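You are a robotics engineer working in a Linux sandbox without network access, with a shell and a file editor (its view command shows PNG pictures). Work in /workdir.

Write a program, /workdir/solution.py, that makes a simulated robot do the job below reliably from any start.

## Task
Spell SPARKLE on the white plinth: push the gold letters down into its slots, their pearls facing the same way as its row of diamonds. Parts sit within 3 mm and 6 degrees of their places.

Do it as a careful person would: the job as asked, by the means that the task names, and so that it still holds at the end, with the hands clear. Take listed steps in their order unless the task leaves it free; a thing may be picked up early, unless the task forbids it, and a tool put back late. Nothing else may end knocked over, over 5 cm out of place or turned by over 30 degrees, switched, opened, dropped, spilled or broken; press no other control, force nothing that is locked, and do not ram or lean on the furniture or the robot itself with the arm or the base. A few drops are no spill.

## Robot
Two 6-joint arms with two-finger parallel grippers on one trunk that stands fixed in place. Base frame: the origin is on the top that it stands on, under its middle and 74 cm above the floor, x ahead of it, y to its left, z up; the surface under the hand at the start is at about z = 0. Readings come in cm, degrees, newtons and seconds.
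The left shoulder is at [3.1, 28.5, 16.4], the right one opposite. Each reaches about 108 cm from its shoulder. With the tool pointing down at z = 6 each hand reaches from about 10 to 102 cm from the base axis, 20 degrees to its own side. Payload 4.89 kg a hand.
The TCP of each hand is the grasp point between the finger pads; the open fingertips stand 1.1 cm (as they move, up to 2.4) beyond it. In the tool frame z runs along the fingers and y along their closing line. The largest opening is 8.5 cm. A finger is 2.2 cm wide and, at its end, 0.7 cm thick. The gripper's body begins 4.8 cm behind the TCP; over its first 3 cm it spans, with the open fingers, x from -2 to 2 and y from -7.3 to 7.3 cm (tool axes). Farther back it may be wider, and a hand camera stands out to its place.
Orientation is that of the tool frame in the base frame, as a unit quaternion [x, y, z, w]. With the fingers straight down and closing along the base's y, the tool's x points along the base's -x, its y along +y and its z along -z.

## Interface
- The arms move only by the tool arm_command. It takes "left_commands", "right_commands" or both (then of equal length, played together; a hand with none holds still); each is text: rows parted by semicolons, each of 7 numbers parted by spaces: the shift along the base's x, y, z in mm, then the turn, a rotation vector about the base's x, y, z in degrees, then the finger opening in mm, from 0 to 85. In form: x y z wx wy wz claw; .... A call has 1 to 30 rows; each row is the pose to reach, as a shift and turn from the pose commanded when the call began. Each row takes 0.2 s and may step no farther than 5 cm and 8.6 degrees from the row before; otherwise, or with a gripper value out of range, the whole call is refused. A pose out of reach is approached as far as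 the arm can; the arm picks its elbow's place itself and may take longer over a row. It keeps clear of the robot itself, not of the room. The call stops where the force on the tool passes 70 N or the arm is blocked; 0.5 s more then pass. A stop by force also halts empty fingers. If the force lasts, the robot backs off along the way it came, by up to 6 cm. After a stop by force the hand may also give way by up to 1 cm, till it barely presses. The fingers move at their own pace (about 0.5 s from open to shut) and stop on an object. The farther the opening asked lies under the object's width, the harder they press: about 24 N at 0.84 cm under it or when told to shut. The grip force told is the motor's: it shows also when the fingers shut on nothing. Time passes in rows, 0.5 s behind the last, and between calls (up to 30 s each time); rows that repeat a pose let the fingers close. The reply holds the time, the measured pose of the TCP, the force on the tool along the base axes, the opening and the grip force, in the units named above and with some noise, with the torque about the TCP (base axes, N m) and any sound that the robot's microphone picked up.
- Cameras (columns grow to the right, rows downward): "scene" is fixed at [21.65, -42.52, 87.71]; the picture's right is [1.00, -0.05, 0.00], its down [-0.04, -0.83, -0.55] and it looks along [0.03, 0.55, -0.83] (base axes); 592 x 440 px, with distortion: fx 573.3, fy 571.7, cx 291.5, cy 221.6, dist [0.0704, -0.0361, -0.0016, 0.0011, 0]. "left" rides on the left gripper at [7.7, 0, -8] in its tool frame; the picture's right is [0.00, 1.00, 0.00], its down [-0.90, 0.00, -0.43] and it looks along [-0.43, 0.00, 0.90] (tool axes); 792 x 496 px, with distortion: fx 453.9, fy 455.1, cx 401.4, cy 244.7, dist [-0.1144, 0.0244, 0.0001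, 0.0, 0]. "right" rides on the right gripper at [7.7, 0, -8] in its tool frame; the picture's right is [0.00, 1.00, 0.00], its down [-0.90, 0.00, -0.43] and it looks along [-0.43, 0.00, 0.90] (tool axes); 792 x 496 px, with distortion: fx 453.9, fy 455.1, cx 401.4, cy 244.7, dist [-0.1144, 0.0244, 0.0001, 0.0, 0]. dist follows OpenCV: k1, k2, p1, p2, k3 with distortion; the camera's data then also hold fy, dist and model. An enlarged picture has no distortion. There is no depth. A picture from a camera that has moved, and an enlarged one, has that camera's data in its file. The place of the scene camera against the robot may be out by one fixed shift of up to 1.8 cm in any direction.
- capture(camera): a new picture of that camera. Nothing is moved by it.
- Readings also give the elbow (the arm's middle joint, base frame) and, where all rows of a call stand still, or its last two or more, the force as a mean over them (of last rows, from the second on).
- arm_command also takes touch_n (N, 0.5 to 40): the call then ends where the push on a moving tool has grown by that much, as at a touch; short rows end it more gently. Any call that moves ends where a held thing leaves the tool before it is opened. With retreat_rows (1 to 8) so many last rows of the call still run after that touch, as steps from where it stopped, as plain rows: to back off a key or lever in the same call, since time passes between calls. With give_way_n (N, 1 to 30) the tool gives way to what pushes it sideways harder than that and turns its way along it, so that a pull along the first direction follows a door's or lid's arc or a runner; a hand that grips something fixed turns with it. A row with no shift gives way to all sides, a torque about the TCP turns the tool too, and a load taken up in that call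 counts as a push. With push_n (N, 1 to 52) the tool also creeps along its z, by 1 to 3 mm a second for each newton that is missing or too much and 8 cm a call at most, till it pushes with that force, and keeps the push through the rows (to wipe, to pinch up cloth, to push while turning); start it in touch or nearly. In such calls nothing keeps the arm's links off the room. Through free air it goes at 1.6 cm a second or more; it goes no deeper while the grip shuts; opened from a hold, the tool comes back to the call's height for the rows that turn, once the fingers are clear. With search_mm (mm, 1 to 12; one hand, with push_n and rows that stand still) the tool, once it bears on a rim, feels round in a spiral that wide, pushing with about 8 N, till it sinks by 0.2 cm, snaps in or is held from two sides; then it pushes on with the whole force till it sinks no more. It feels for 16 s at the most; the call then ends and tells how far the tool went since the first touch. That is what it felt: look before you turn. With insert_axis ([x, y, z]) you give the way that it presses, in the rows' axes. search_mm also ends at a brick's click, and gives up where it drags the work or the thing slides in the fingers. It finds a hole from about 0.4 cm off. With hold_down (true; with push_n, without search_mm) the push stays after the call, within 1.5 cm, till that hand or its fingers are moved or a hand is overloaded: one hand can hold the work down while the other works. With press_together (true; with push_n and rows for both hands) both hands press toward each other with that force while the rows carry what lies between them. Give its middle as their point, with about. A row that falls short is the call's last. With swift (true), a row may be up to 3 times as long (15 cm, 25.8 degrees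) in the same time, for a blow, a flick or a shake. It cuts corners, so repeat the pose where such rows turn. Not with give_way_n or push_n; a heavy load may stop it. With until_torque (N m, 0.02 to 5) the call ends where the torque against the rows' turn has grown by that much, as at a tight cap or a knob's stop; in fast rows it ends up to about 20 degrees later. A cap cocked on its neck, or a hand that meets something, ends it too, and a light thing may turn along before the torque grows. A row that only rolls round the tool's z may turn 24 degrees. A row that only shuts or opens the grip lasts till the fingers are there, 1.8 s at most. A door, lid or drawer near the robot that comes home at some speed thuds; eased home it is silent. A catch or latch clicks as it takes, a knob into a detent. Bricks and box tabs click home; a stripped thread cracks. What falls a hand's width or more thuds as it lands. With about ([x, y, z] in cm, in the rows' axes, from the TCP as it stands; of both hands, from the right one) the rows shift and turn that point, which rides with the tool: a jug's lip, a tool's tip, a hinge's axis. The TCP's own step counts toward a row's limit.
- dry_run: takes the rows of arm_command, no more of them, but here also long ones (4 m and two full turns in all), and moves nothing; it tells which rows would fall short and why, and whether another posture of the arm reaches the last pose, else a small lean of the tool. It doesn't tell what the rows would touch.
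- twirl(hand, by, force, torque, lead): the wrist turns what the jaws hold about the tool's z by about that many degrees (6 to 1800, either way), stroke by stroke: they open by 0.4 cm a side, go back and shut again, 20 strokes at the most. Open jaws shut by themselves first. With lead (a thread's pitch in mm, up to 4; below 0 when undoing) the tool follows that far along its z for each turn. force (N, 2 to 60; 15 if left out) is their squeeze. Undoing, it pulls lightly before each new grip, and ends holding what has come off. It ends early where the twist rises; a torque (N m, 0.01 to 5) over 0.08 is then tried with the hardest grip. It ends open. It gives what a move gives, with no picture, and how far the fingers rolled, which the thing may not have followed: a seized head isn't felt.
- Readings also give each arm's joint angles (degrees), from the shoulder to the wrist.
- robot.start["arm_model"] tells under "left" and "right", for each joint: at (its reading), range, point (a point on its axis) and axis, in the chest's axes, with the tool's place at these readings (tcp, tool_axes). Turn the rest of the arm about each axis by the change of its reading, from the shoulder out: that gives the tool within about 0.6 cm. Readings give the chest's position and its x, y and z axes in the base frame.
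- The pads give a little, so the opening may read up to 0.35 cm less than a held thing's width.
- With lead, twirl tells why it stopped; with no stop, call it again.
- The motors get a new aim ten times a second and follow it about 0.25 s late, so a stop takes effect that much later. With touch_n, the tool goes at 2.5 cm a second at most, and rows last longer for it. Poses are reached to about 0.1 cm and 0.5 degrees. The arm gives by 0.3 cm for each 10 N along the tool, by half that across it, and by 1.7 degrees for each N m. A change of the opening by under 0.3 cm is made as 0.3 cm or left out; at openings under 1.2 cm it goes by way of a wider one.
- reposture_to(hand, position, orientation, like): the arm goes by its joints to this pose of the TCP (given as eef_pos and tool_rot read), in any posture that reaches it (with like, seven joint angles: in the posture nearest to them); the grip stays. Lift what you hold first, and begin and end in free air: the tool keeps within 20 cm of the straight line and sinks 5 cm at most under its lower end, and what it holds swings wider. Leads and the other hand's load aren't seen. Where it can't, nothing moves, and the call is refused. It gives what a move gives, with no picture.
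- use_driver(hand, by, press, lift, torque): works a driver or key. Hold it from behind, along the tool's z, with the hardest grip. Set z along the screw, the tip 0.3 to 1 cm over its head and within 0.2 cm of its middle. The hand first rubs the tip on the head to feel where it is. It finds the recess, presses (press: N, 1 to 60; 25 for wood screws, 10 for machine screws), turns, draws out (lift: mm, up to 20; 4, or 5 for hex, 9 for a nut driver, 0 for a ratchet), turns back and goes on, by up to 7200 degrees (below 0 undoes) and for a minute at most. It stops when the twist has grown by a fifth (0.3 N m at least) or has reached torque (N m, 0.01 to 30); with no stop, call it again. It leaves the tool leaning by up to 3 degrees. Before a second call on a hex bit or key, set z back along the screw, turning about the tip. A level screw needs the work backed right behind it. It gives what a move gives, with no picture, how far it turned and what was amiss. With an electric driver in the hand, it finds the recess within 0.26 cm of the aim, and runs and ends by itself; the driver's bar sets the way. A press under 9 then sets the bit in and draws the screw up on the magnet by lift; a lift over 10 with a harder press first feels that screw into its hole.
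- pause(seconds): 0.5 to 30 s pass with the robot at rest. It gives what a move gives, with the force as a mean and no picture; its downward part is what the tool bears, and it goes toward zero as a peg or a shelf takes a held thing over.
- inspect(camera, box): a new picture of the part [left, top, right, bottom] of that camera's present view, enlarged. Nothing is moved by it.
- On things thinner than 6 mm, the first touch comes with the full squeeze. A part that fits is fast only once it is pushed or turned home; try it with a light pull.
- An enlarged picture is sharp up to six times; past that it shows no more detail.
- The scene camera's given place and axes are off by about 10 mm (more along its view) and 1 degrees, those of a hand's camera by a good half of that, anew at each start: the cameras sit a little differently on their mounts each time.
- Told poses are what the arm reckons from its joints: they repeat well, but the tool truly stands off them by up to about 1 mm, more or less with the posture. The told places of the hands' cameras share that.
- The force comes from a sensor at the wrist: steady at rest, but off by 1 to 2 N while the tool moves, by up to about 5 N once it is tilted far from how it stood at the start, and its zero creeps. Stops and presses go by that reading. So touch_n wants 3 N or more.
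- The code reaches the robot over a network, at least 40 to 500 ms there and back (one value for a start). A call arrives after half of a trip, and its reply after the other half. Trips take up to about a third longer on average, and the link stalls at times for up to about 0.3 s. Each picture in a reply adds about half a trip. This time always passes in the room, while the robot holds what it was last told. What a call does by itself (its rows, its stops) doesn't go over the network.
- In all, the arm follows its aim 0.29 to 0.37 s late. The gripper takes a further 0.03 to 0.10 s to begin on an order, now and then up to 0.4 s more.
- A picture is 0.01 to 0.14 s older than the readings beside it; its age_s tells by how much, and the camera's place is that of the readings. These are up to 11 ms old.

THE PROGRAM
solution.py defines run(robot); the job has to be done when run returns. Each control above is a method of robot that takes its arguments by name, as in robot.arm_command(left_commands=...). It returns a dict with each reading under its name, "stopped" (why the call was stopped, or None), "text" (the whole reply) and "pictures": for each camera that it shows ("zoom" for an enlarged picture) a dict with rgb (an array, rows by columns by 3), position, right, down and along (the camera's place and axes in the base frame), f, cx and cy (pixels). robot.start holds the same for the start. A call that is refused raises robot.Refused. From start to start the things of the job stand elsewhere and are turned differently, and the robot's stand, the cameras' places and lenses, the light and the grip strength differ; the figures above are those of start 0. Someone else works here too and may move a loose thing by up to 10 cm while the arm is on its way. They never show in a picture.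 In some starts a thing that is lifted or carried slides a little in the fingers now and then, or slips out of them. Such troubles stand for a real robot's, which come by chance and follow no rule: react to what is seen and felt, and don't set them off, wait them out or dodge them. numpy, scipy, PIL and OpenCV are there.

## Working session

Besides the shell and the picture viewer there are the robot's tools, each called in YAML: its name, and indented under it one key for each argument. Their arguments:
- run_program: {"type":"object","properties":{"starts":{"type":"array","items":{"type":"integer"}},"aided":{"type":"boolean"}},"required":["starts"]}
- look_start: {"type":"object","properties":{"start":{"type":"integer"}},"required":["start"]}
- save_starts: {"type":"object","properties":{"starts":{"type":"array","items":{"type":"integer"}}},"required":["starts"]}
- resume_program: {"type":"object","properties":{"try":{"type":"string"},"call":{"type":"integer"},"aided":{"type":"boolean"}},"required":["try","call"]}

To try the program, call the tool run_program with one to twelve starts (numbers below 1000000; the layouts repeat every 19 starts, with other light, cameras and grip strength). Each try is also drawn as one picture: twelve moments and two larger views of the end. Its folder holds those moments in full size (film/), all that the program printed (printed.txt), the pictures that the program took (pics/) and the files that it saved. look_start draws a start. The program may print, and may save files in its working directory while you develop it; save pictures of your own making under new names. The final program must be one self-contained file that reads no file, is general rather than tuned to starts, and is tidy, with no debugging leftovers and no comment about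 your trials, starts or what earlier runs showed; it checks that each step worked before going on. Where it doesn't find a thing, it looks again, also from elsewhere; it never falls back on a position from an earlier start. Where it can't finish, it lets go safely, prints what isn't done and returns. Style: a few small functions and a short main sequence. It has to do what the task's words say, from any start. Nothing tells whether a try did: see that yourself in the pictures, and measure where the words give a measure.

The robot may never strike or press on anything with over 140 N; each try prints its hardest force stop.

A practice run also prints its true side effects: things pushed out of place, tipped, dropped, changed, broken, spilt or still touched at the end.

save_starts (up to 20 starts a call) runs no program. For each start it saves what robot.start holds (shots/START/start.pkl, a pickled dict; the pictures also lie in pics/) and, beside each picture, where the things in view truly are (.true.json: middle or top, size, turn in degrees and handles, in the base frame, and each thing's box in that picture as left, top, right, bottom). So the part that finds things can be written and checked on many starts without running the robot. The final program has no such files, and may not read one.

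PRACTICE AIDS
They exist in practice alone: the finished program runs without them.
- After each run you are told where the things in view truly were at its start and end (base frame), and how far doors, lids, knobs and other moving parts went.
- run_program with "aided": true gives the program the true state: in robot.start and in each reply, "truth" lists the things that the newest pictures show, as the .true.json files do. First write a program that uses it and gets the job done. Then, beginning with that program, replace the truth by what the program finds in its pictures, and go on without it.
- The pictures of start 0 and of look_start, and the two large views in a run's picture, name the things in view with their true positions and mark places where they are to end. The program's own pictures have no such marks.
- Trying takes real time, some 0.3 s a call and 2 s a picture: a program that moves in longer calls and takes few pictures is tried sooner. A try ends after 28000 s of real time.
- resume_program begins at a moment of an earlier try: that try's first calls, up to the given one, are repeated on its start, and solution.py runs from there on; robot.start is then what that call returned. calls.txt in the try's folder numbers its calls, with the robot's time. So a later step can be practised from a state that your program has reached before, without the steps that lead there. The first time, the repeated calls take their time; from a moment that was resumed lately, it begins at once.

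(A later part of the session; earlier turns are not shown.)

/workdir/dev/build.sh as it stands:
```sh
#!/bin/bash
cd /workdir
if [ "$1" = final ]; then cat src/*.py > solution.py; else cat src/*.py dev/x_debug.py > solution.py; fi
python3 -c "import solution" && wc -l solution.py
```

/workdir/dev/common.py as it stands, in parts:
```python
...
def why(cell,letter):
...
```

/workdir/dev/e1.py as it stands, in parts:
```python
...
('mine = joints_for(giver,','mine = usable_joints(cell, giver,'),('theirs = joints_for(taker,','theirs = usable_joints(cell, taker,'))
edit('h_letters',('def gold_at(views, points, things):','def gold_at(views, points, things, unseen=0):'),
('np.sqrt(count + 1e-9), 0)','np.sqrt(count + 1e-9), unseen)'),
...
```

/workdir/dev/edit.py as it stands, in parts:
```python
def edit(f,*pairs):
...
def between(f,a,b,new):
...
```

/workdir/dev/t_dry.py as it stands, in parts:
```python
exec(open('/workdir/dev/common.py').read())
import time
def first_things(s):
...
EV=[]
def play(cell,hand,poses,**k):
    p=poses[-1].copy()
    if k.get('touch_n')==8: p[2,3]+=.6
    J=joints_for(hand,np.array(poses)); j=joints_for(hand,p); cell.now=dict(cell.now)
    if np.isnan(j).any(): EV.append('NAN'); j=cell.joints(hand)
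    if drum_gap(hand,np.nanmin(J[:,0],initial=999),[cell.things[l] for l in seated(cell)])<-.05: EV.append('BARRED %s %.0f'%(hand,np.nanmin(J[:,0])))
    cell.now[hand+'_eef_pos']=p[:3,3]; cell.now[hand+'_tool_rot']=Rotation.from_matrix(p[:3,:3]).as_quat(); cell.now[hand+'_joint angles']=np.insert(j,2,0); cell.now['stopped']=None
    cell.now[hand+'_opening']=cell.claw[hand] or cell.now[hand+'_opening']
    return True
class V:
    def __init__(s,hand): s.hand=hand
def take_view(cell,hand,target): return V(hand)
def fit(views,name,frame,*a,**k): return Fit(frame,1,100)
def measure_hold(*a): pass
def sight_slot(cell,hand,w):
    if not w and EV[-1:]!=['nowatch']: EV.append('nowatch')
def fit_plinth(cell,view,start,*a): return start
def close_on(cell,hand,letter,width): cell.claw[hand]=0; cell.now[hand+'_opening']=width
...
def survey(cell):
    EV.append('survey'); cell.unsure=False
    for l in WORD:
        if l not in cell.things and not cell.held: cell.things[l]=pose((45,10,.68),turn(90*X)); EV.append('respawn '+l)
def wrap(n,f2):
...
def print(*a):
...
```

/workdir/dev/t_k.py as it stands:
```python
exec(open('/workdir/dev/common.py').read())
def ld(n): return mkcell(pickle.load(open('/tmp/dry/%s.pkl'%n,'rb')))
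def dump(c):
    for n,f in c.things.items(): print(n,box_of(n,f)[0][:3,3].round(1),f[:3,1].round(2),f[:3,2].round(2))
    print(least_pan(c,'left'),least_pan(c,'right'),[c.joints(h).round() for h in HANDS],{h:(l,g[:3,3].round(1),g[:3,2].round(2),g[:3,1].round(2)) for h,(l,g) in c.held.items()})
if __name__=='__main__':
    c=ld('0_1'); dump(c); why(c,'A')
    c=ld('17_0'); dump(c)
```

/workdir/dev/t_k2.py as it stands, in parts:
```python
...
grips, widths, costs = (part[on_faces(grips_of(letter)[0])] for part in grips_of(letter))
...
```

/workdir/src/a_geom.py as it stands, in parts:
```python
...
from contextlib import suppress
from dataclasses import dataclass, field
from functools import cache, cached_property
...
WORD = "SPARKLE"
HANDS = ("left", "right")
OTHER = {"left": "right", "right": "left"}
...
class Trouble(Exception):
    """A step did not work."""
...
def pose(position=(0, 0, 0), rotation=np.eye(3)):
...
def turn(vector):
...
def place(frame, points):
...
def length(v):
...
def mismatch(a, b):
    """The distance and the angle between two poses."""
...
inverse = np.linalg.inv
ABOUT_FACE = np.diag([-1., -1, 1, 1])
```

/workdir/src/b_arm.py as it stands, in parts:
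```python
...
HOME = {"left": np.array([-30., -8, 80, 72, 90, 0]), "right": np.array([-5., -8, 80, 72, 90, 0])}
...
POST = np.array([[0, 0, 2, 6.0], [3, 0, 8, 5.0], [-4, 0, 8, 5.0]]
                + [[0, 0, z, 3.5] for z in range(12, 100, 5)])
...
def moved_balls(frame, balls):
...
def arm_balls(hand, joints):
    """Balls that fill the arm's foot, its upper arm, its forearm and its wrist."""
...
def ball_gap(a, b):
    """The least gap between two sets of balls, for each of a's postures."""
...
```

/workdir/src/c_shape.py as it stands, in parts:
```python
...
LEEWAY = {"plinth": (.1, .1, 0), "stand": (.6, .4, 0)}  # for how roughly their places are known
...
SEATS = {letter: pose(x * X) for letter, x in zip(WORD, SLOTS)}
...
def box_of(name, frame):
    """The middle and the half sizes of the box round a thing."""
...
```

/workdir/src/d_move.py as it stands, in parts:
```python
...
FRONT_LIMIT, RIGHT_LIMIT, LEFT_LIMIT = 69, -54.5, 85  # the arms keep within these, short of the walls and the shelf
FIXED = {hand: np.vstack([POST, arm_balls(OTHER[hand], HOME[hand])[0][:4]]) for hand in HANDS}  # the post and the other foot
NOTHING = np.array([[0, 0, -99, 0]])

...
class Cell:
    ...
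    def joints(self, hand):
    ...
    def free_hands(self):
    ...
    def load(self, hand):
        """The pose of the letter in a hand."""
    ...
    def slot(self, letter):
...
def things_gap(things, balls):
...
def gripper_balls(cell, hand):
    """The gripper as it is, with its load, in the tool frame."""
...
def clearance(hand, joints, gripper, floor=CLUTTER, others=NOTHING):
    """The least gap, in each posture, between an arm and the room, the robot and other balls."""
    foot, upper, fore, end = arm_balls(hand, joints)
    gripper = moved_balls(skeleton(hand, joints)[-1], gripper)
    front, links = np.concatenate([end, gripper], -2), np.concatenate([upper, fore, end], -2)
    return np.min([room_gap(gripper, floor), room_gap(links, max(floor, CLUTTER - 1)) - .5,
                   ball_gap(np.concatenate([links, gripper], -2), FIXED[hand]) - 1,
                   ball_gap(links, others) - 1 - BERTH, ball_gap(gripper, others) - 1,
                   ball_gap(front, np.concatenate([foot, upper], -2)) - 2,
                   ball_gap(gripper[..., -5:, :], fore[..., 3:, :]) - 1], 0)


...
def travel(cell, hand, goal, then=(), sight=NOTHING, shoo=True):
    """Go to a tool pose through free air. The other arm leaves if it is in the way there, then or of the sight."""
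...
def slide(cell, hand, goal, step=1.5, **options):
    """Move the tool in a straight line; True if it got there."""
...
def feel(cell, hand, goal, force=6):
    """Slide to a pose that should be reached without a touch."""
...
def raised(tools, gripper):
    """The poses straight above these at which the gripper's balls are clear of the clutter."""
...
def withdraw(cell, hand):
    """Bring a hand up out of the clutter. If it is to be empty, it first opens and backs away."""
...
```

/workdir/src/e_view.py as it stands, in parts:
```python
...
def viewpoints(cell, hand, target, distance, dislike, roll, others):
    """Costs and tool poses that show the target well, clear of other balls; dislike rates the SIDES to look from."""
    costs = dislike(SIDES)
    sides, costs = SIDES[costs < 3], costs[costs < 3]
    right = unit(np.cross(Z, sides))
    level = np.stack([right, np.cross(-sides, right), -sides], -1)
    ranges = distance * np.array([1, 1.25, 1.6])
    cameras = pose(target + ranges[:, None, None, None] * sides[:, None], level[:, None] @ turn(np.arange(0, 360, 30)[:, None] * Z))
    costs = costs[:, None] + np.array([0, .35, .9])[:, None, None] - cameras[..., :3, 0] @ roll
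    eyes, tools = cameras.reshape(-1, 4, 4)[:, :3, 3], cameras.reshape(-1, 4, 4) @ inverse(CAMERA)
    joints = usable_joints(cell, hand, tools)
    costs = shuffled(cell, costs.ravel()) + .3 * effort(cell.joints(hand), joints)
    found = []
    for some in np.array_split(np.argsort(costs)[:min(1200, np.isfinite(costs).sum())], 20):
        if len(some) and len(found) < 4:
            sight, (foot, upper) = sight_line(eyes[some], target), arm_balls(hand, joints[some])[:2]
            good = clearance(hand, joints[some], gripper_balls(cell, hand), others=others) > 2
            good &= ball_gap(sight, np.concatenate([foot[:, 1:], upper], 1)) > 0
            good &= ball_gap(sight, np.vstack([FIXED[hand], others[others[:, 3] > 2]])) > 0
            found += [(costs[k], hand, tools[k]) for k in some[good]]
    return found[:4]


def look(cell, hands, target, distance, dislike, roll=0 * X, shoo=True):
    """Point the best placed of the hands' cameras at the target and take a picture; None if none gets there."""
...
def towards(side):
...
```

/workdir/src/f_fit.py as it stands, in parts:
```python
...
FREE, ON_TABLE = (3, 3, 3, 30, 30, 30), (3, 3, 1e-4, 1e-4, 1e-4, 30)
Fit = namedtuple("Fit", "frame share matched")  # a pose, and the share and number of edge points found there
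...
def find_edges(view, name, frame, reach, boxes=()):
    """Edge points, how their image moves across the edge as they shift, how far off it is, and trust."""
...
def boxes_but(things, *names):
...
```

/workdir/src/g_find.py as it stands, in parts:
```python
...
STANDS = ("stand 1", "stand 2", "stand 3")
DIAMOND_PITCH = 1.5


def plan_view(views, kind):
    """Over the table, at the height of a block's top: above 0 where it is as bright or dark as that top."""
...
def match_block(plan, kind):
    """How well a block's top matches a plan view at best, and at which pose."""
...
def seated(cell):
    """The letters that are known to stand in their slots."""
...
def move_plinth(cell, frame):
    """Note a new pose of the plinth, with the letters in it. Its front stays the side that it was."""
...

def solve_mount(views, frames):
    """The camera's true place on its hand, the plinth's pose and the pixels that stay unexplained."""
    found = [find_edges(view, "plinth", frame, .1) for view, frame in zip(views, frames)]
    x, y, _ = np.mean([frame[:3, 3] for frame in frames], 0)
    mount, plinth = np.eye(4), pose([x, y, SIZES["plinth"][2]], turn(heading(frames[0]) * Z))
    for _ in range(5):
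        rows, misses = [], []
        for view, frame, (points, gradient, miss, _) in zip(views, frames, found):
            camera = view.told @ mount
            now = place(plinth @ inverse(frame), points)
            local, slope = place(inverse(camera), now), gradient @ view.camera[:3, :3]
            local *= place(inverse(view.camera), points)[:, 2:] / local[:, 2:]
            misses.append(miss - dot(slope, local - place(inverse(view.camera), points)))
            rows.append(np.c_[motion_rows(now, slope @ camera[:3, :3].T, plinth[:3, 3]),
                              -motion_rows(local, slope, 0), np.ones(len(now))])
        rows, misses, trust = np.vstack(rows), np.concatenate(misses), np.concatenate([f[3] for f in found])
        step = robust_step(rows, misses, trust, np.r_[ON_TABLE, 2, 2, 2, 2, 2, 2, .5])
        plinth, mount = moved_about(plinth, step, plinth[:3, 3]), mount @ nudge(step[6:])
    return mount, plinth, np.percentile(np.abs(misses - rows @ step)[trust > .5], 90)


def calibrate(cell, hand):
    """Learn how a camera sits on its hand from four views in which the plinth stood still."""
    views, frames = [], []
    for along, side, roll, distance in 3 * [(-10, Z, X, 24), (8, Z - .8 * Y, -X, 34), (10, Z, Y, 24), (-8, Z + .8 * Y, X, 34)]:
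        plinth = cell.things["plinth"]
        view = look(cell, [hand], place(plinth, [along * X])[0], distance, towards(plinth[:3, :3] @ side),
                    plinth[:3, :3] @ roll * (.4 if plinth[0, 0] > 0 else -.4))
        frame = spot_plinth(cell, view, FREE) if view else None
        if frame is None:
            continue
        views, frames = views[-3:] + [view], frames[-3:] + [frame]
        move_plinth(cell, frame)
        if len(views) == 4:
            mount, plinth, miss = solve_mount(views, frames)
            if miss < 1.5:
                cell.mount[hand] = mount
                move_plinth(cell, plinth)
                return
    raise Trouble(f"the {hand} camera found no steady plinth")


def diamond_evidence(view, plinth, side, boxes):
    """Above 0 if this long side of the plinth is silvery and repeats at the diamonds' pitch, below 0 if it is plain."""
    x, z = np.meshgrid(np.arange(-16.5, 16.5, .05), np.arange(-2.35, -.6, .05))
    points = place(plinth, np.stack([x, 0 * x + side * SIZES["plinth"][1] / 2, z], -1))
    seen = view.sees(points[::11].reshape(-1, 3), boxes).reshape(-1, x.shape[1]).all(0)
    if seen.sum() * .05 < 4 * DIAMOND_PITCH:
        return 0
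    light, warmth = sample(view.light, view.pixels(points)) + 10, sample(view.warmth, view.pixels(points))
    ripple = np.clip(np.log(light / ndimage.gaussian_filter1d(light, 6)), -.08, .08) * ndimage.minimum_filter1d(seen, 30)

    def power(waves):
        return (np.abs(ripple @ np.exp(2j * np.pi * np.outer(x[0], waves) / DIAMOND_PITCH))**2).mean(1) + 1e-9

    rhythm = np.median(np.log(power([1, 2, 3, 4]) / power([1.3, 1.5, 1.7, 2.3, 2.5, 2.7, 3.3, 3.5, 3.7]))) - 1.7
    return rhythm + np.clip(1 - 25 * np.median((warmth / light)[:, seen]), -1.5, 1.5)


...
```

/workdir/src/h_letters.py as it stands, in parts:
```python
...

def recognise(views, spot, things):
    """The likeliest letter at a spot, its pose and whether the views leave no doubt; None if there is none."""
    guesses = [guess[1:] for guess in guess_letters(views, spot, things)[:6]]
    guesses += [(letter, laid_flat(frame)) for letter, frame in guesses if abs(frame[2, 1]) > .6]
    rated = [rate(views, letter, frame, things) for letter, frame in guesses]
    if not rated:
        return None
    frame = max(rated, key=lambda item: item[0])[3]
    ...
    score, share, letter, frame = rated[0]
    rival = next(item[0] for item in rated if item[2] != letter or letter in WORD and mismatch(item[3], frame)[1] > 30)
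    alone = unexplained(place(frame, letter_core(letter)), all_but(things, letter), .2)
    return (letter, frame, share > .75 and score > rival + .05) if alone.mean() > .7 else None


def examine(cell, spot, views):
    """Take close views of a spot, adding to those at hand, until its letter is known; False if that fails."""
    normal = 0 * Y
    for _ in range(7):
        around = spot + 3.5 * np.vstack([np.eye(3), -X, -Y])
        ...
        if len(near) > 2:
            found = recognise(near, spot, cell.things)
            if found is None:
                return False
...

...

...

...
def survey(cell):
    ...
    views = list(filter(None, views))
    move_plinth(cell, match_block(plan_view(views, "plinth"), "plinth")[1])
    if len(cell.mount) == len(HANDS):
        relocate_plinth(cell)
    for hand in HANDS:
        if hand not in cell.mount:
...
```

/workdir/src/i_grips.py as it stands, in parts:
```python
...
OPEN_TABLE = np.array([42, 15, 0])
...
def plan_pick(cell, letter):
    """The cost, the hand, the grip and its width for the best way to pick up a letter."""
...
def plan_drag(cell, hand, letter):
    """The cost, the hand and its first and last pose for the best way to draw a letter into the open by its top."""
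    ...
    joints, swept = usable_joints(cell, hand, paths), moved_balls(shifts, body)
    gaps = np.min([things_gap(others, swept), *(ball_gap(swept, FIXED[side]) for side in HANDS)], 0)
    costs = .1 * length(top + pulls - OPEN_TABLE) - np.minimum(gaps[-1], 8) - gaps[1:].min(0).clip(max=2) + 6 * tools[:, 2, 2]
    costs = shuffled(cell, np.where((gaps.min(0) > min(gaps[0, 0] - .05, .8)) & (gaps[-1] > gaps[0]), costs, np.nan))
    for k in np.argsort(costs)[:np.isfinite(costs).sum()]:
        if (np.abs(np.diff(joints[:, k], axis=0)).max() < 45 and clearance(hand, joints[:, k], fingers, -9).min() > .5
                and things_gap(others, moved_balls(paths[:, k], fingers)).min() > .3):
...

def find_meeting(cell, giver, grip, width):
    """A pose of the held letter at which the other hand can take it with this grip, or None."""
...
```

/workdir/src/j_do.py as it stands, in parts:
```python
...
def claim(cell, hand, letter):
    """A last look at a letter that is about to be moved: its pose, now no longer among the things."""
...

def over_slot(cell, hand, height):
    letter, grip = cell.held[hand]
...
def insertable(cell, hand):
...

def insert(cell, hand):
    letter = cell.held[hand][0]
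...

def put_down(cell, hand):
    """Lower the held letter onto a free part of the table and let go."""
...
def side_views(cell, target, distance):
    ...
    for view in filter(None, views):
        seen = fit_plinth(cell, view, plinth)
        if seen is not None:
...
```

View /workdir/v/m.png

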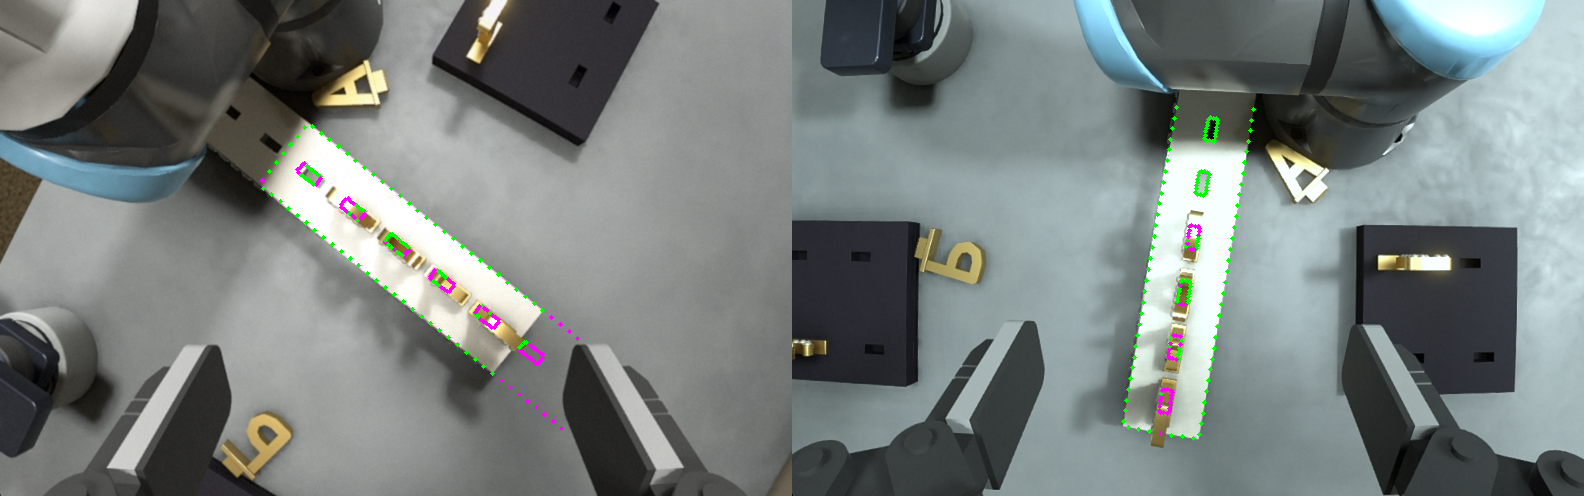

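```bash
cd /workdir; cat > /tmp/e.py <<'E'
import sys; sys.path.insert(0,'/workdir/dev'); from edit import *
# plinth
between('g_find','def fit_plinth(','def solve_mount(','''def fit_plinth(cell, view, starts, spread=ON_TABLE):
    """The plinth's pose in a view, near one of the given ones; None unless its edges, its ends too, are there."""
    riders, best = seated(cell), Fit(None, .55, 0)
    boxes = boxes_but(cell.things, "plinth", *riders) + [box_of(cell.held[hand][0], cell.load(hand)) for hand in cell.held]
    for start in starts:
        found = fit([view], "plinth", start, (1, .6, .3, .15, .1), spread, boxes, riders=riders)
        letters = [box_of(name, found.frame @ SEATS[name]) for name in riders]
        points, _, misses, trust = find_edges(view, "plinth", found.frame, .3, boxes + letters)
        ends = (trust * (np.abs(misses) < 2))[np.abs(place(inverse(found.frame), points)[:, 0]) > 17.9]
        if found.share > best.share + .02 and ends.sum() > .35 * (len(ends) - 3):
            best = found
    return best.frame


def spot_plinth(cell, view, spread=ON_TABLE):
    """The plinth's pose, wherever it is in a view, or None."""
    known, matched = cell.things["plinth"], match_block(plan_view([view], "plinth"), "plinth")[1]
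    if matched[:3, 0] @ known[:3, 0] < 0:
        matched = matched @ ABOUT_FACE
    return fit_plinth(cell, view, [known] + [matched @ pose(shift * X) for shift in (0, -5, 5, -10, 10)], spread)


def relocate_plinth(cell, guess):
    for side in (Z, Z + .6 * X, Z - .6 * Y, Z + .6 * Y):
        view = look(cell, cell.free_hands(), guess[:3, 3], 40, towards(side))
        frame = spot_plinth(cell, view) if view else None
        if frame is not None:
            return move_plinth(cell, frame)
    raise Trouble("the plinth was not found")


''')
between('g_find','def calibrate(','def diamond_evidence(','''def calibrate(cell, hand):
    """Learn how a camera sits on its hand from a round of views in which the plinth stood still."""
    views, frames = [], []
    for along, side, roll, distance in 3 * CALIBRATION:
        plinth = cell.things["plinth"]
        view = look(cell, [hand], place(plinth, [along * X])[0], distance, towards(plinth[:3, :3] @ side),
                    plinth[:3, :3] @ roll * (.4 if plinth[0, 0] > 0 else -.4))
        frame = spot_plinth(cell, view, FREE) if view else None
        if frame is None:
            continue
        views, frames = (views + [view])[-len(CALIBRATION):], (frames + [frame])[-len(CALIBRATION):]
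        move_plinth(cell, frame)
        if len(views) == len(CALIBRATION):
            mount, plinth, miss = solve_mount(views, frames)
            if miss < 1.5:
                cell.mount[hand] = mount
                move_plinth(cell, plinth)
                return
    raise Trouble(f"the {hand} camera found no steady plinth")


''')
edit('g_find',('DIAMOND_PITCH = 1.5\n','''DIAMOND_PITCH = 1.5
CALIBRATION = [(-10, Z, X, 24), (0, Z - 1.4 * Y, X, 26), (8, Z - .8 * Y, -X, 34),  # aim along the plinth, side, roll, distance
               (10, Z, Y, 24), (0, Z + 1.4 * Y, -X, 26), (-8, Z + .8 * Y, X, 34)]
'''))
edit('h_letters',('''    move_plinth(cell, match_block(plan_view(views, "plinth"), "plinth")[1])
    if len(cell.mount) == len(HANDS):
        relocate_plinth(cell)
''','''    guess = match_block(plan_view(views, "plinth"), "plinth")[1]
    (relocate_plinth if len(cell.mount) == len(HANDS) else move_plinth)(cell, guess)
'''),
('def recognise(views, spot, things):\n    """The likeliest letter at a spot, its pose and whether the views leave no doubt; None if there is none."""',
 'def recognise(views, spot, things, former):\n    """The likeliest letter at a spot, its pose and whether it is beyond doubt; None if there is none.\n\n    A letter that was also the former verdict needs less of a lead over the other letters."""'),
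('''    rival = next(item[0] for item in rated if item[2] != letter or letter in WORD and mismatch(item[3], frame)[1] > 30)
''','''    rival = max(points - .03 * (name != letter == former) for points, _, name, at in rated
                if name != letter or letter in WORD and mismatch(at, frame)[1] > 30)
'''),
('    normal = 0 * Y\n','    letter, normal = None, 0 * Y\n'),('recognise(near, spot, cell.things)','recognise(near, spot, cell.things, letter)'))
# post
edit('d_move',('''FIXED = {hand: np.vstack([POST, arm_balls(OTHER[hand], HOME[hand])[0][:4]]) for hand in HANDS}  # the post and the other foot
''','''FOOT = {hand: arm_balls(hand, HOME[hand])[0][:4] for hand in HANDS}
'''),
('''    """The least gap, in each posture, between an arm and the room, the robot and other balls."""''','''    """The least gap, in each posture, between an arm and the room, the robot and other balls. The post wants a wide one."""'''),
('''    front, links = np.concatenate([end, gripper], -2), np.concatenate([upper, fore, end], -2)
''','''    front, links = np.concatenate([end, gripper], -2), np.concatenate([upper, fore, end], -2)
    whole = np.concatenate([links, gripper], -2)
'''),
('''                   ball_gap(np.concatenate([links, gripper], -2), FIXED[hand]) - 1,
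''','''                   (ball_gap(whole, POST) - 1) / 3, ball_gap(whole, FOOT[OTHER[hand]]) - 1,
'''))
edit('e_view',('np.vstack([FIXED[hand], others[others[:, 3] > 2]])','np.vstack([POST, FOOT[OTHER[hand]], others[others[:, 3] > 2]])'))
edit('i_grips',('*(ball_gap(swept, FIXED[side]) for side in HANDS)]','ball_gap(swept, np.vstack([POST, *FOOT.values()]))]'))
# insertion
between('j_do','def sight_slot(','def over_slot(','''def sight_slot(cell, hand, watched):
    """Measure the plinth and, if the other camera watches, the held letter in the same pictures. So the arms' errors drop out."""
    letter, frame, known = cell.held[hand][0], cell.load(hand), cell.things["plinth"]
    views = [take_view(cell, camera, frame[:3, 3]) for camera in [OTHER[hand]] * watched + [hand]]
    plinth = fit_plinth(cell, views[0], [known])
    if plinth is None:
        cell.unsure = True
        raise Trouble("the plinth is not where it was")
    if watched:
        boxes = boxes_but(cell.things, "plinth") + [box_of(letter, frame)]
        own = max((fit(views[1:], "plinth", start, (.5, .3, .15, .1), (.3, .3, 1e-4, 1e-4, 1e-4, .3), boxes)
                   for start in (known, plinth)), key=lambda found: found.matched)
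        if own.share > .4:
            views[0].camera, plinth = own.frame @ inverse(plinth) @ views[0].camera, own.frame
        else:
            del views[1]
    move_plinth(cell, plinth)
    if watched:
        measure_hold(cell, hand, views)
    if not insertable(cell, hand):
        raise Trouble(f"{letter} has turned in the {hand} hand")


''')
between('j_do','def insert(','def put_down(','''def hover(cell, hand, slot):
    tool = slot @ cell.held[hand][1]
    travel(cell, hand, raised(tool, gripper_balls(cell, hand)), then=[tool])


def watch(cell, hand, slot):
    """Hold the letter above a slot and aim the other camera at its front or back; False if there is no room for that."""
    front, back = (towards(side * slot[:3, 1] + .7 * Z) for side in (-1, 1))
    with suppress(NoWay):
        hover(cell, hand, slot)
        return bool(look(cell, [OTHER[hand]], slot[:3, 3] + 5 * Z, 28, lambda sides: np.minimum(front(sides), back(sides)), shoo=False))
    return False


def insert(cell, hand):
    letter = cell.held[hand][0]
    watched = watch(cell, hand, cell.slot(letter))
    if not watched:
        others = sorted((cell.slot(name) for name in WORD[::2] if name != letter), key=lambda slot: length(slot[:3, 3] - OPEN_TABLE))
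        if any(watch(cell, hand, slot) for slot in others):
            sight_slot(cell, hand, True)
        hover(cell, hand, cell.slot(letter))
    sight_slot(cell, hand, watched)
    slide(cell, hand, raised(over_slot(cell, hand, 0), gripper_balls(cell, hand)))
    feel(cell, hand, over_slot(cell, hand, 2.2))
    for attempt in range(4):
        sight_slot(cell, hand, watched)
        aside = pose(cell.dice.normal(size=3) * (X + Y) * .1 * (attempt > 1))
        feel(cell, hand, aside @ over_slot(cell, hand, 1.8))
        slide(cell, hand, aside @ over_slot(cell, hand, -.6), .15, touch_n=8)
        sight_slot(cell, hand, watched)
        distance, angle = mismatch(cell.load(hand), cell.slot(letter))
        if distance < .25 and angle < 4:
            cell.things[letter], cell.held = cell.slot(letter), {}
            return withdraw(cell, hand)
        slide(cell, hand, pose((2.2 - (cell.load(hand) - cell.slot(letter))[2, 3]) * Z) @ cell.tool(hand), .5)
    raise Trouble(f"{letter} does not go into its slot")


''')
edit('j_do',('seen = fit_plinth(cell, view, plinth)','seen = fit_plinth(cell, view, [plinth])'))
E
python3 /tmp/e.py; dev/build.sh; cd dev; sed -i 's/def fit_plinth(cell,view,start,\*a): return start/def fit_plinth(cell,view,start,*a): return start[0]/' t_dry.py; sed -i "s/if not w and EV/if not w and EV/" t_dry.py; (timeout 570 python3 t_dry.py 0 1 2 3 4 5 6 7 8 9 > /tmp/d1.txt & timeout 570 python3 t_dry.py 10 11 12 13 14 15 16 17 18 > /tmp/d2.txt; wait); cat /tmp/d1.txt /tmp/d2.txt
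```

```text
1772 solution.py
0 survey | S:r ins-r | P:l ins-l | K:l ins-l | L:l ins-l | R:l pass ins-r | E:l pass ins-r | A:l ins-l check2 [SPARKLE stands complete.] cpu 16
1 survey | S:l ins-l | P:r ins-r | R:r pass ins-l | K:l pass ins-r | L:l ins-l | E:l pass ins-r | A:l pass ins-r check2 [SPARKLE stands complete.] cpu 11
2 survey | P:l pass ins-r nowatch | A:l pass ins-r | R:r pass ins-l | L:r pass ins-l | E:l ins-l | K:l pass ins-r | S:l pass ins-r check2 [SPARKLE stands complete.] cpu 13
3 survey | S:r pass ins-l | P:r pass ins-l | A:l pass ins-r | R:r pass ins-l | K:l ins-l | L:l ins-l | E:l ins-l check2 [SPARKLE stands complete.] cpu 9
4 survey | S:r pass ins-l | P:l ins-l | A:l ins-l | R:r pass ins-l | K:l ins-l | L:l pass ins-r | E:l pass ins-r check2 [SPARKLE stands complete.] cpu 8
5 survey | S:r ins-r | P:l ins-l | R:r ins-r | K:l pass ins-r | L:l pass ins-r | E:l pass ins-r | A:l pass ins-r check2 [SPARKLE stands complete.] cpu 13
6 survey | S:r ins-r | P:l pass ins-r | A:l ins-l | R:r pass ins-l | K:l ins-l | L:r ins-r | E:l ins-l check2 [SPARKLE stands complete.] cpu 9
7 survey | S:l ins-l | P:r pass ins-l | R:l pass ins-r | K:l pass ins-r | L:r ins-r | E:l ins-l SHOVE [no letter lay within fingers' reach] survey respawn A | A:r pass ins-l check2 [SPARKLE stands complete.] cpu 14
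8 survey | S:r pass ins-l | P:r pass ins-l | A:l ins-l | R:r pass ins-l | K:l pass ins-r | L:r ins-r | E:l ins-l check2 [SPARKLE stands complete.] cpu 11
9 survey | A:l ins-l | R:r pass ins-l | L:r ins-r | E:l ins-l | K:l pass ins-r | S:r pass ins-l | P:l [left arm has no free way] | P:l pass ins-r check2 [SPARKLE stands complete.] cpu 16
10 survey | S:r pass ins-l | P:r pass ins-l | A:l ins-l | R:r pass ins-l | K:l pass ins-r | L:r ins-r | E:l pass ins-r check2 [SPARKLE stands complete.] cpu 16
11 survey | S:l ins-l | P:r ins-r | A:l pass ins-r | R:r pass ins-l | K:l ins-l | L:r pass ins-l | E:l pass ins-r check2 [SPARKLE stands complete.] cpu 11
12 survey | P:r pass ins-l | A:l pass ins-r | R:r pass ins-l | K:l ins-l | L:r ins-r | E:l pass ins-r | S:l pass ins-r check2 [SPARKLE stands complete.] cpu 12
13 survey | P:l pass ins-r | A:l pass ins-r | K:l ins-l | L:r ins-r | E:l ins-l | R:r pass ins-l | S:r pass ins-l check2 [SPARKLE stands complete.] cpu 15
14 survey | S:l ins-l | R:l pass ins-r | K:l pass ins-r | L:r pass ins-l | E:l pass ins-r | P:l pass ins-r SHOVE [no letter lay within fingers' reach] survey respawn A | A:l pass ins-r check2 [SPARKLE stands complete.] cpu 21
15 survey | R:r ins-r | K:l pass ins-r | L:r ins-r | E:l pass ins-r SHOVE [no letter lay within fingers' reach] survey respawn A | S:r ins-r | A:l pass ins-r | P:l pass ins-r check2 [SPARKLE stands complete.] cpu 21
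16 survey | S:r pass ins-l | A:l pass ins-r | R:r ins-r | K:l ins-l | L:r ins-r | P:l pass ins-r | E:l ins-l check2 [SPARKLE stands complete.] cpu 11
17 survey | R:r ins-r | K:l ins-l | L:r pass ins-l | E:l ins-l | A:l pass pass ins-l | S:r ins-r | P:r ins-r check2 [SPARKLE stands complete.] cpu 10
18 survey | P:l ins-l | A:l ins-l | R:r ins-r | L:l pass ins-r | E:l ins-l | K:l pass ins-r | S:l pass ins-r check2 [SPARKLE stands complete.] cpu 11
```

```bash
cd /workdir; cat > /tmp/e.py <<'E'
import sys; sys.path.insert(0,'/workdir/dev'); from edit import *
edit('j_do',('''        measure_hold(cell, hand, views)
    if not insertable(cell, hand):
        raise Trouble(f"{letter} has turned in the {hand} hand")
''','''        measure_hold(cell, hand, views)
'''),('''    sight_slot(cell, hand, watched)
    slide(cell, hand, raised(''','''    sight_slot(cell, hand, watched)
    if not insertable(cell, hand):
        raise Trouble(f"{letter} has turned in the {hand} hand")
    slide(cell, hand, raised('''))
E
python3 /tmp/e.py; cd dev; cat > t_a.py <<'E'
__name__='x'
exec(open('/workdir/dev/t_dry.py').read()); print=_p
exec(open('/workdir/dev/t_k.py').read().split('\n',1)[1]); 
for s in (7,14):
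    c=ld('%d_0'%s); c.things['A']=first_things(s)['A']; dump(c); why(c,'A'); print(plan_pick(c,'A')[:2])
    k=dict(LEEWAY); LEEWAY.update(plinth=0,stand=0); print('no leeway',plan_pick(c,'A')); LEEWAY.update(k)
    c.things=dict(first_things(s)); print('at first',plan_pick(c,'A')[:2])
    for h in HANDS:
        p=plan_drag(c,h,'A'); print(p[0],h,None if p[2] is None else (p[2][:3,3].round(1),p[2][:3,2].round(2),p[3][:3,3].round(1)))
E
timeout 300 python3 t_a.py
```

```text
plinth [28.4 18.   1.4] [ 0.94 -0.35  0.  ] [0. 0. 1.]
stand 1 [32.1 46.4  1. ] [-1. -0.  0.] [0. 0. 1.]
stand 2 [ 32.  -12.4   1. ] [-1. -0.  0.] [ 0. -0.  1.]
T [27.5 42.   4.5] [ 1.   -0.01 -0.  ] [ 0.   -0.01  1.  ]
S [33.6 32.1  5.2] [ 0.94 -0.35  0.  ] [0. 0. 1.]
P [31.9 27.4  5.2] [ 0.94 -0.35  0.  ] [0. 0. 1.]
R [28.4 18.   5.2] [ 0.94 -0.35  0.  ] [0. 0. 1.]
K [26.7 13.3  5.2] [ 0.94 -0.35  0.  ] [0. 0. 1.]
L [25.   8.6  5.2] [ 0.94 -0.35  0.  ] [0. 0. 1.]
E [23.2  3.9  5.2] [ 0.94 -0.35  0.  ] [0. 0. 1.]
A [19.6 50.2  0.7] [ 0.   -0.01  1.  ] [-0.74  0.67  0.01]
-120 -120 [array([ -64.,  -36.,  145.,   90.,  102., -113.]), array([  31.,   22.,   86.,   73.,   71., -112.])] {}
A left table 112 things 13 ik 0
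A right table 112 things 13 ik 13
    [-3.5 -7.6 -7.  69.2 56.  27.   6.3] [  79.   65.   62.  173.  114. -158.] [ 0.51  0.57 -0.64] 7.2 1.4 [ True  True  True]
    [ 3.5 -7.8 -7.8 71.9 58.8 26.3  6.5] [ 79.  64.  53. 146. 111.  34.] [ 0.44  0.37 -0.82] 7.2 1.42 [ True  True  True]
    [ 3.5 -7.8 -7.8 72.7 58.8 26.3  6.5] [  79.   64.   53.  146.  111. -146.] [ 0.44  0.37 -0.82] 7.2 1.42 [ True  True  True]
    [ 3.3 -7.8 -7.9 71.9 58.8 26.3  6.5] [ 79.  64.  53. 146. 111.  34.] [ 0.44  0.37 -0.82] 7.2 1.22 [ True  True  True]
    [ 3.3 -7.8 -7.9 72.7 58.8 26.3  6.5] [  79.   64.   53.  146.  111. -146.] [ 0.44  0.37 -0.82] 7.2 1.22 [ True  True  True]
    [ 3.2 -8.  -7.6 71.4 58.4 26.3  6.7] [ 79.  63.  55. 148. 110.  32.] [ 0.43  0.39 -0.82] 7.2 1.13 [ True  True  True]
(inf, None)
no leeway (np.float64(4.913038080018577), 'left', array([[ 0.80989522, -0.14991096,  0.56709474, -0.024075  ],
       [ 0.57357644,  0.        , -0.81915204,  1.40767249],
       [ 0.12279987,  0.9886995 ,  0.0859854 ,  2.3261581 ],
       [ 0.        ,  0.        ,  0.        ,  1.        ]]), np.float64(7.2111309126103915))
at first (inf, None)
-9.931704230427288 left (array([19.8, 51. ,  3.8]), array([-0.32, -0.19, -0.93]), array([11.5, 61.7,  3.8]))
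inf right None
plinth [25.5 21.   1.4] [ 0.8 -0.6  0. ] [0. 0. 1.]
stand 1 [32.  51.5  1. ] [-1.  0.  0.] [0. 0. 1.]
stand 2 [32.  -7.3  1. ] [-1. -0.  0.] [ 0. -0.  1.]
T [27.6 47.2  4.5] [ 1.   -0.01 -0.  ] [ 0. -0.  1.]
S [34.4 33.1  5.2] [ 0.8 -0.6  0. ] [0. 0. 1.]
R [25.5 21.   5.2] [ 0.8 -0.6  0. ] [0. 0. 1.]
K [22.5 17.   5.2] [ 0.8 -0.6  0. ] [0. 0. 1.]
L [19.5 13.   5.2] [ 0.8 -0.6  0. ] [0. 0. 1.]
E [16.5  9.   5.2] [ 0.8 -0.6  0. ] [0. 0. 1.]
P [31.4 29.   5.2] [ 0.8 -0.6  0. ] [0. 0. 1.]
A [21.5 44.3  0.6] [-0.   -0.01  1.  ] [0.53 0.85 0.01]
-120 -120 [array([ -20.,  -28.,  145.,   94.,  116., -129.]), array([45., -8., 80., 72., 90., -0.])] {}
A left table 99 things 30 ik 0
A right table 99 things 30 ik 22
    [ 3.  -4.1 -2.6 60.5 47.4 26.8  7.9] [ 74.  50.  82. 167.  99.  14.] [ 0.31  0.5  -0.81] 2.0 0.75 [ True  True  True]
    [ 3.  -4.1 -2.6 61.6 47.4 26.8  7.9] [  74.   50.   82.  167.   99. -166.] [ 0.31  0.5  -0.81] 2.0 0.75 [ True  True  True]
    [ 2.8 -4.9 -2.2 61.8 48.7 26.8  7.9] [ 74.  52.  80. 166.  99.  13.] [ 0.31  0.5  -0.81] 4.4 0.56 [ True  True  True]
    [ 2.8 -4.9 -2.2 62.9 48.7 26.8  7.9] [  74.   52.   80.  166.   99. -167.] [ 0.31  0.5  -0.81] 4.4 0.56 [ True  True  True]
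    [ 5.4 -5.  -0.9 63.3 52.8 26.2  8.3] [ 73.  52.  69. 142.  95.  14.] [ 0.18  0.3  -0.94] 4.4 0.46 [ True  True  True]
    [ 5.4 -5.  -0.9 66.1 52.8 26.2  8.3] [  73.   52.   69.  142.   95. -166.] [ 0.18  0.3  -0.94] 4.4 0.46 [ True  True  True]
(inf, None)
no leeway (inf, None, None, None)
at first (inf, None)
-9.908118203764758 left (array([21. , 43.7,  3.6]), array([-0.44,  0.33, -0.83]), array([14.1, 27.5,  3.6]))
inf right None
```

```bash
cd /workdir; cat > /tmp/e.py <<'E'
import sys; sys.path.insert(0,'/workdir/dev'); from edit import *
between('i_grips','''    for k in np.argsort(costs)[:np.isfinite(costs).sum()]:
        if (np.abs(np.diff(joints[:, k], axis=0)).max() < 45 and clearance''','def find_meeting(','''    plans = [(np.inf, hand, None, None)]
    for k in np.argsort(costs)[:np.isfinite(costs).sum()]:
        if (len(plans) < 9 and np.abs(np.diff(joints[:, k], axis=0)).max() < 45
                and clearance(hand, joints[:, k], fingers, -9).min() > .5 and things_gap(others, moved_balls(paths[:, k], fingers)).min() > .3):
            after = replace(cell, things=others | {letter: shifts[-1, k] @ frame})
            plans.append((min(plan_pick(after, letter)[0], 9) + .2 * costs[k], hand, paths[1, k], paths[-2, k]))
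    return min(plans, key=lambda plan: plan[0])


''')
edit('a_geom',('dataclass, field','dataclass, field, replace'))
E
python3 /tmp/e.py; cd dev; python3 - <<'E'
s=open('t_dry.py').read()
s=s.replace("    p=poses[-1].copy()\n","    p=poses[-1].copy()\n    if k.get('push_n'): LAST[1]=pose(p[:3,3]-cell.tool(hand)[:3,3])@LAST[1]\n")
s=s.replace("    return True\nclass V","    return k.get('touch_n')!=4\nLAST=[None,None]\ndef claim(cell,hand,l):\n    LAST[:]=l,cell.things.pop(l); return LAST[1]\nclass V")
s=s.replace("cell.things[l]=pose((45,10,.68),turn(90*X)); EV.append('respawn '+l)","cell.things[l]=LAST[1] if LAST[0]==l and 'DOWN' not in EV[-3:] else pose((45,10,.68),turn(90*X)); EV.append('respawn '+l+str(cell.things[l][:2,3].round()))")
open('t_dry.py','w').write(s)
E
(timeout 570 python3 t_dry.py 7 14 15  > /tmp/d1.txt & timeout 570 python3 t_dry.py 26 33 34 > /tmp/d2.txt; wait); cat /tmp/d1.txt /tmp/d2.txt
```

```text
7 survey | S:l ins-l | P:r pass ins-l | R:l pass ins-r | K:l pass ins-r | L:r ins-r | E:l ins-l SHOVE [no letter lay within fingers' reach] survey respawn A[15. 60.] | A:l pass ins-r check2 [SPARKLE stands complete.] cpu 21
14 survey | S:l ins-l | R:l pass ins-r | K:l pass ins-r | L:r pass ins-l | E:l pass ins-r | P:l pass ins-r SHOVE [no letter lay within fingers' reach] survey respawn A[14. 26.] | A:r pass ins-l check2 [SPARKLE stands complete.] cpu 23
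15 survey | R:r ins-r | K:l pass ins-r | L:r ins-r | E:l pass ins-r SHOVE [no letter lay within fingers' reach] survey respawn A[35. 38.] | A:l pass ins-r | S:r ins-r | P:l pass ins-r check2 [SPARKLE stands complete.] cpu 21
26 survey | S:l ins-l | P:r pass ins-l | R:l pass ins-r | K:l pass ins-r | L:r ins-r | E:l ins-l SHOVE [no letter lay within fingers' reach] survey respawn A[15. 60.] | A:l pass ins-r check2 [SPARKLE stands complete.] cpu 22
33 survey | S:l ins-l | R:l pass ins-r | K:l pass ins-r nowatch | L:r pass ins-l | E:l pass ins-r | P:l pass ins-r SHOVE [no letter lay within fingers' reach] survey respawn A[14. 25.] | A:r pass ins-l check2 [SPARKLE stands complete.] cpu 38
34 survey | R:r NAN ins-r | K:l pass ins-r | L:r ins-r | E:l pass ins-r SHOVE [no letter lay within fingers' reach] survey respawn A[36. 39.] | A:l pass ins-r | S:r ins-r | P:l pass ins-r check2 [SPARKLE stands complete.] cpu 20
```

```bash
cd /workdir; dev/build.sh; cat dev/sum.sh
```

```text
1774 solution.py
#!/bin/bash
cd /workdir
for d in runs/$1*; do echo == $d; grep -E "Setback|Not done|complete|END|Traceback|Error|SHORT|REFUSED|put_down|Could" $d/trace.txt | cut -c1-170 | uniq -c; done
```

run_program:
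  starts: [53,45,47,38]
  aided: true

```text
start 53: the program ran to its end; ended at 2130 s after 1015 calls; force stops 0; side effects: none; picture: runs/019_start53/film.png
truly, at the start (base frame, cm): white plinth middle [20.4, 27.9, 1.4], turned -9.0 degrees; gold s-shaped letter middle [31.5, -10.3, 4.4], turned -90.0 degrees; gold p-shaped letter middle [22.4, 4.0, 0.7], turned 165.0 degrees; gold a-shaped letter middle [18.1, 37.9, 0.7], turned -27.0 degrees; gold r-shaped letter middle [31.5, -3.1, 4.4], turned -90.0 degrees; gold k-shaped letter middle [36.3, 65.3, 0.7], turned 141.0 degrees; gold l-shaped letter middle [22.5, -4.7, 4.4], turned -90.0 degrees; gold e-shaped letter middle [40.9, 47.8, 2.1], turned -179.0 degrees; letter stand middle [27.0, -7.5, 1.0], turned -90.0 degrees
truly, at the end (base frame, cm): white plinth middle [20.4, 27.8, 1.4], turned -9.0 degrees; gold s-shaped letter middle [5.6, 30.2, 5.2], turned -9.0 degrees; gold p-shaped letter middle [10.6, 29.4, 5.2], turned -9.0 degrees; gold a-shaped letter middle [15.5, 28.6, 5.2], turned -9.0 degrees; gold r-shaped letter middle [20.4, 27.9, 5.2], turned -8.0 degrees; gold k-shaped letter middle [25.4, 27.0, 5.2], turned -9.0 degrees; gold l-shaped letter middle [30.4, 26.3, 5.2], turned -8.0 degrees; gold e-shaped letter middle [35.3, 25.6, 5.2], turned -9.0 degrees
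SPARKLE stands complete.

start 45: the program ran to its end; ended at 803 s after 347 calls; force stops 0; side effects: none; picture: runs/019_start45/film.png
truly, at the start (base frame, cm): white plinth middle [28.4, 18.0, 1.4], turned -110.0 degrees; gold s-shaped letter middle [36.5, -15.3, 4.4], turned -90.0 degrees; gold p-shaped letter middle [44.7, -10.8, 0.7], turned 70.0 degrees; gold a-shaped letter middle [19.7, 50.3, 0.7], turned -132.0 degrees; gold r-shaped letter middle [19.2, -13.6, 0.7], turned -86.0 degrees; gold k-shaped letter middle [48.3, 44.9, 0.6], turned -53.0 degrees; gold l-shaped letter middle [22.9, -5.8, 3.6], turned -103.0 degrees; gold e-shaped letter middle [36.5, 43.7, 4.4], turned -90.0 degrees; letter stand middle [32.0, -12.5, 1.0], turned -90.0 degrees; gold t-shaped letter middle [27.5, 42.1, 4.4], turned -90.0 degrees; letter stand middle [32.0, 46.5, 1.0], turned -90.0 degrees
truly, at the end (base frame, cm): white plinth middle [28.4, 18.0, 1.4], turned -110.0 degrees; gold s-shaped letter middle [33.6, 32.1, 5.2], turned -110.0 degrees; gold p-shaped letter middle [31.9, 27.4, 5.2], turned -111.0 degrees; gold a-shaped letter middle [30.1, 22.7, 5.2], turned -111.0 degrees; gold r-shaped letter middle [28.4, 18.0, 5.2], turned -110.0 degrees; gold k-shaped letter middle [26.7, 13.3, 5.2], turned -110.0 degrees; gold l-shaped letter middle [24.9, 8.6, 5.2], turned -110.0 degrees; gold e-shaped letter middle [23.2, 4.0, 5.2], turned -110.0 degrees
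SPARKLE stands complete.

start 47: the program ran to its end; ended at 1083 s after 419 calls; force stops 0; side effects: none; picture: runs/019_start47/film.png
truly, at the start (base frame, cm): white plinth middle [29.6, 24.0, 1.4], turned -33.0 degrees; gold s-shaped letter middle [46.2, -8.6, 0.7], turned 83.0 degrees; gold p-shaped letter middle [28.7, -22.0, 0.7], turned 4.0 degrees; gold a-shaped letter middle [27.4, 54.2, 4.4], turned -92.0 degrees; gold r-shaped letter middle [20.2, -4.4, 0.7], turned -93.0 degrees; gold k-shaped letter middle [33.7, 60.9, 2.1], turned 172.0 degrees; gold l-shaped letter middle [27.5, -4.7, 4.4], turned -90.0 degrees; gold e-shaped letter middle [36.2, 48.3, 4.4], turned -92.0 degrees; letter stand middle [32.0, -7.5, 1.0], turned -90.0 degrees
truly, at the end (base frame, cm): white plinth middle [29.6, 24.0, 1.4], turned -33.0 degrees; gold s-shaped letter middle [17.1, 32.2, 5.2], turned -33.0 degrees; gold p-shaped letter middle [21.2, 29.5, 5.2], turned -34.0 degrees; gold a-shaped letter middle [25.4, 26.7, 5.2], turned -32.0 degrees; gold r-shaped letter middle [29.6, 24.0, 5.2], turned -33.0 degrees; gold k-shaped letter middle [33.8, 21.2, 5.2], turned -34.0 degrees; gold l-shaped letter middle [38.0, 18.5, 5.2], turned -34.0 degrees; gold e-shaped letter middle [42.2, 15.7, 5.2], turned -33.0 degrees
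SPARKLE stands complete.

start 38: the program ran to its end; ended at 752 s after 329 calls; force stops 0; side effects: none; picture: runs/019_start38/film.png
truly, at the start (base frame, cm): white plinth middle [23.1, 14.7, 1.4], turned -168.0 degrees; gold s-shaped letter middle [31.5, -15.3, 4.4], turned -90.0 degrees; gold p-shaped letter middle [22.5, -16.9, 4.4], turned -90.0 degrees; gold a-shaped letter middle [22.0, 50.8, 4.4], turned -90.0 degrees; gold r-shaped letter middle [11.9, -8.6, 0.6], turned 86.0 degrees; gold k-shaped letter middle [31.0, 52.3, 4.4], turned -90.0 degrees; gold l-shaped letter middle [19.0, -3.7, 3.6], turned -2.0 degrees; gold e-shaped letter middle [25.4, 37.2, 2.1], turned -157.0 degrees; letter stand middle [27.0, -12.5, 1.0], turned -90.0 degrees
truly, at the end (base frame, cm): white plinth middle [23.1, 14.7, 1.4], turned -168.0 degrees; gold s-shaped letter middle [37.8, 17.8, 5.2], turned -169.0 degrees; gold p-shaped letter middle [32.9, 16.7, 5.2], turned -168.0 degrees; gold a-shaped letter middle [28.0, 15.7, 5.2], turned -168.0 degrees; gold r-shaped letter middle [23.1, 14.7, 5.2], turned -169.0 degrees; gold k-shaped letter middle [18.2, 13.7, 5.2], turned -169.0 degrees; gold l-shaped letter middle [13.3, 12.6, 5.2], turned -169.0 degrees; gold e-shaped letter middle [8.4, 11.6, 5.2], turned -168.0 degrees; letter stand middle [27.1, -12.5, 1.0], turned -90.0 degrees
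SPARKLE stands complete.
```

```bash
cd /workdir; dev/sum.sh 019
```

```text
== runs/019_start38
      1 Setback: E slipped out of the left hand
      1 SPARKLE stands complete.
      1  329  751.6  END cpu 63
== runs/019_start45
      1 Setback: no letter lay within the fingers' reach
      1 SPARKLE stands complete.
      1  347  803.1  END cpu 61
== runs/019_start47
      1   14   31.3   SHORT P([25.24, 42.24, 37.01] r[-41.4, -164.1, -15.3]) t: 31.3
      2 Setback: S has turned in the left hand
      1 Setback: the right arm has no free way
      1  295  755.5  > put_down right
      1 SPARKLE stands complete.
      1  419 1083.2  END cpu 84
== runs/019_start53
      1   14   24.4   SHORT P([25.24, 42.24, 37.01] r[-41.4, -164.1, -15.3]) t: 24.4
      1 Setback: K slipped out of the left hand
      1 Setback: E has shifted in the left hand
      1 Setback: K does not go into its slot
      1 Setback: the right hand met something
      1  298  645.1   SHORT P([38.76, -18.24, 37.01] r[163.9, -41.4, 15.0]) t: 645.1
      2 Setback: K has shifted in the right hand
      1  335  728.5   SHORT P([13.11, 20.63, 18.92] r[-129.9, 34.5, -68.7]) t: 728.5
      1 Setback: the left arm was stopped on its way
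      1  337  734.6  > put_down right
      1  403  895.8    SHORT P([18.52, 38.52, 12.52] r[-124.4, -80.2, 19.4]) t: 895.8
      1 Setback: the left arm fell short
      1  427  951.6    SHORT P([18.27, 38.76, 12.55] r[-168.2, 16.4, 45.5]) t: 951.6
      1 Setback: no letter lay within the fingers' reach
      2 Setback: S slipped out of the right hand
      1  608 1349.7   SHORT P([7.58, 29.77, 6.99] r[-171.2, 12.4, 46.8]) t: 1349.7
      1  615 1353.7   SHORT P([7.57, 29.77, 7.01] r[-171.3, 12.2, 46.7]) t: 1353.7
      1  622 1357.7   SHORT P([7.68, 29.87, 7.04] r[-171.4, 12.1, 46.5]) t: 1357.7
      1  629 1361.8   SHORT P([7.48, 29.84, 7.0] r[-171.2, 12.2, 46.8]) t: 1361.8
      1 Setback: S does not go into its slot
      1  644 1376.1   SHORT P([7.59, 29.76, 6.99] r[-171.2, 12.4, 46.9]) t: 1376.1
      1  651 1380.2   SHORT P([7.58, 29.76, 7.02] r[-171.4, 12.3, 46.4]) t: 1380.2
      1  658 1384.2   SHORT P([7.66, 29.79, 7.0] r[-171.2, 12.3, 46.9]) t: 1384.2
      1  665 1388.2   SHORT P([7.57, 29.84, 7.0] r[-171.2, 12.3, 47.0]) t: 1388.2
      1 Setback: S does not go into its slot
      1  679 1401.2   SHORT P([7.59, 29.79, 9.4] r[-171.3, 12.3, 46.6]) t: 1401.2
      1 Setback: the right hand met something
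      1 Setback: S has turned in the right hand
      1  737 1546.8  > put_down right
      1 Setback: P slipped out of the right hand
      1  911 1987.6   SHORT P([7.5, 29.8, 9.68] r[-173.2, 12.6, 40.8]) t: 1987.6
      1  918 1992.1   SHORT P([7.45, 29.79, 9.68] r[-173.2, 12.6, 40.7]) t: 1992.1
      1  925 1996.6   SHORT P([7.44, 29.68, 9.67] r[-173.3, 12.8, 40.2]) t: 1996.6
      1  932 2001.0   SHORT P([7.43, 29.73, 9.69] r[-173.3, 12.6, 40.2]) t: 2001.0
      1 Setback: S does not go into its slot
      1  947 2016.0   SHORT P([7.24, 29.86, 9.57] r[-173.9, 12.2, 39.0]) t: 2016.0
      1  954 2020.1   SHORT P([7.23, 29.83, 9.59] r[-173.7, 12.4, 39.1]) t: 2020.1
      1  961 2024.1   SHORT P([7.22, 29.73, 9.59] r[-173.6, 12.4, 39.5]) t: 2024.1
      1  968 2028.1   SHORT P([7.4, 29.79, 9.59] r[-173.7, 12.5, 39.2]) t: 2028.1
      1 Setback: S does not go into its slot
      1 1005 2107.4   SHORT P([7.45, 29.79, 9.08] r[-11.4, -149.3, -2.9]) t: 2107.4
      1 SPARKLE stands complete.
      1 1015 2129.8  END cpu 172
```

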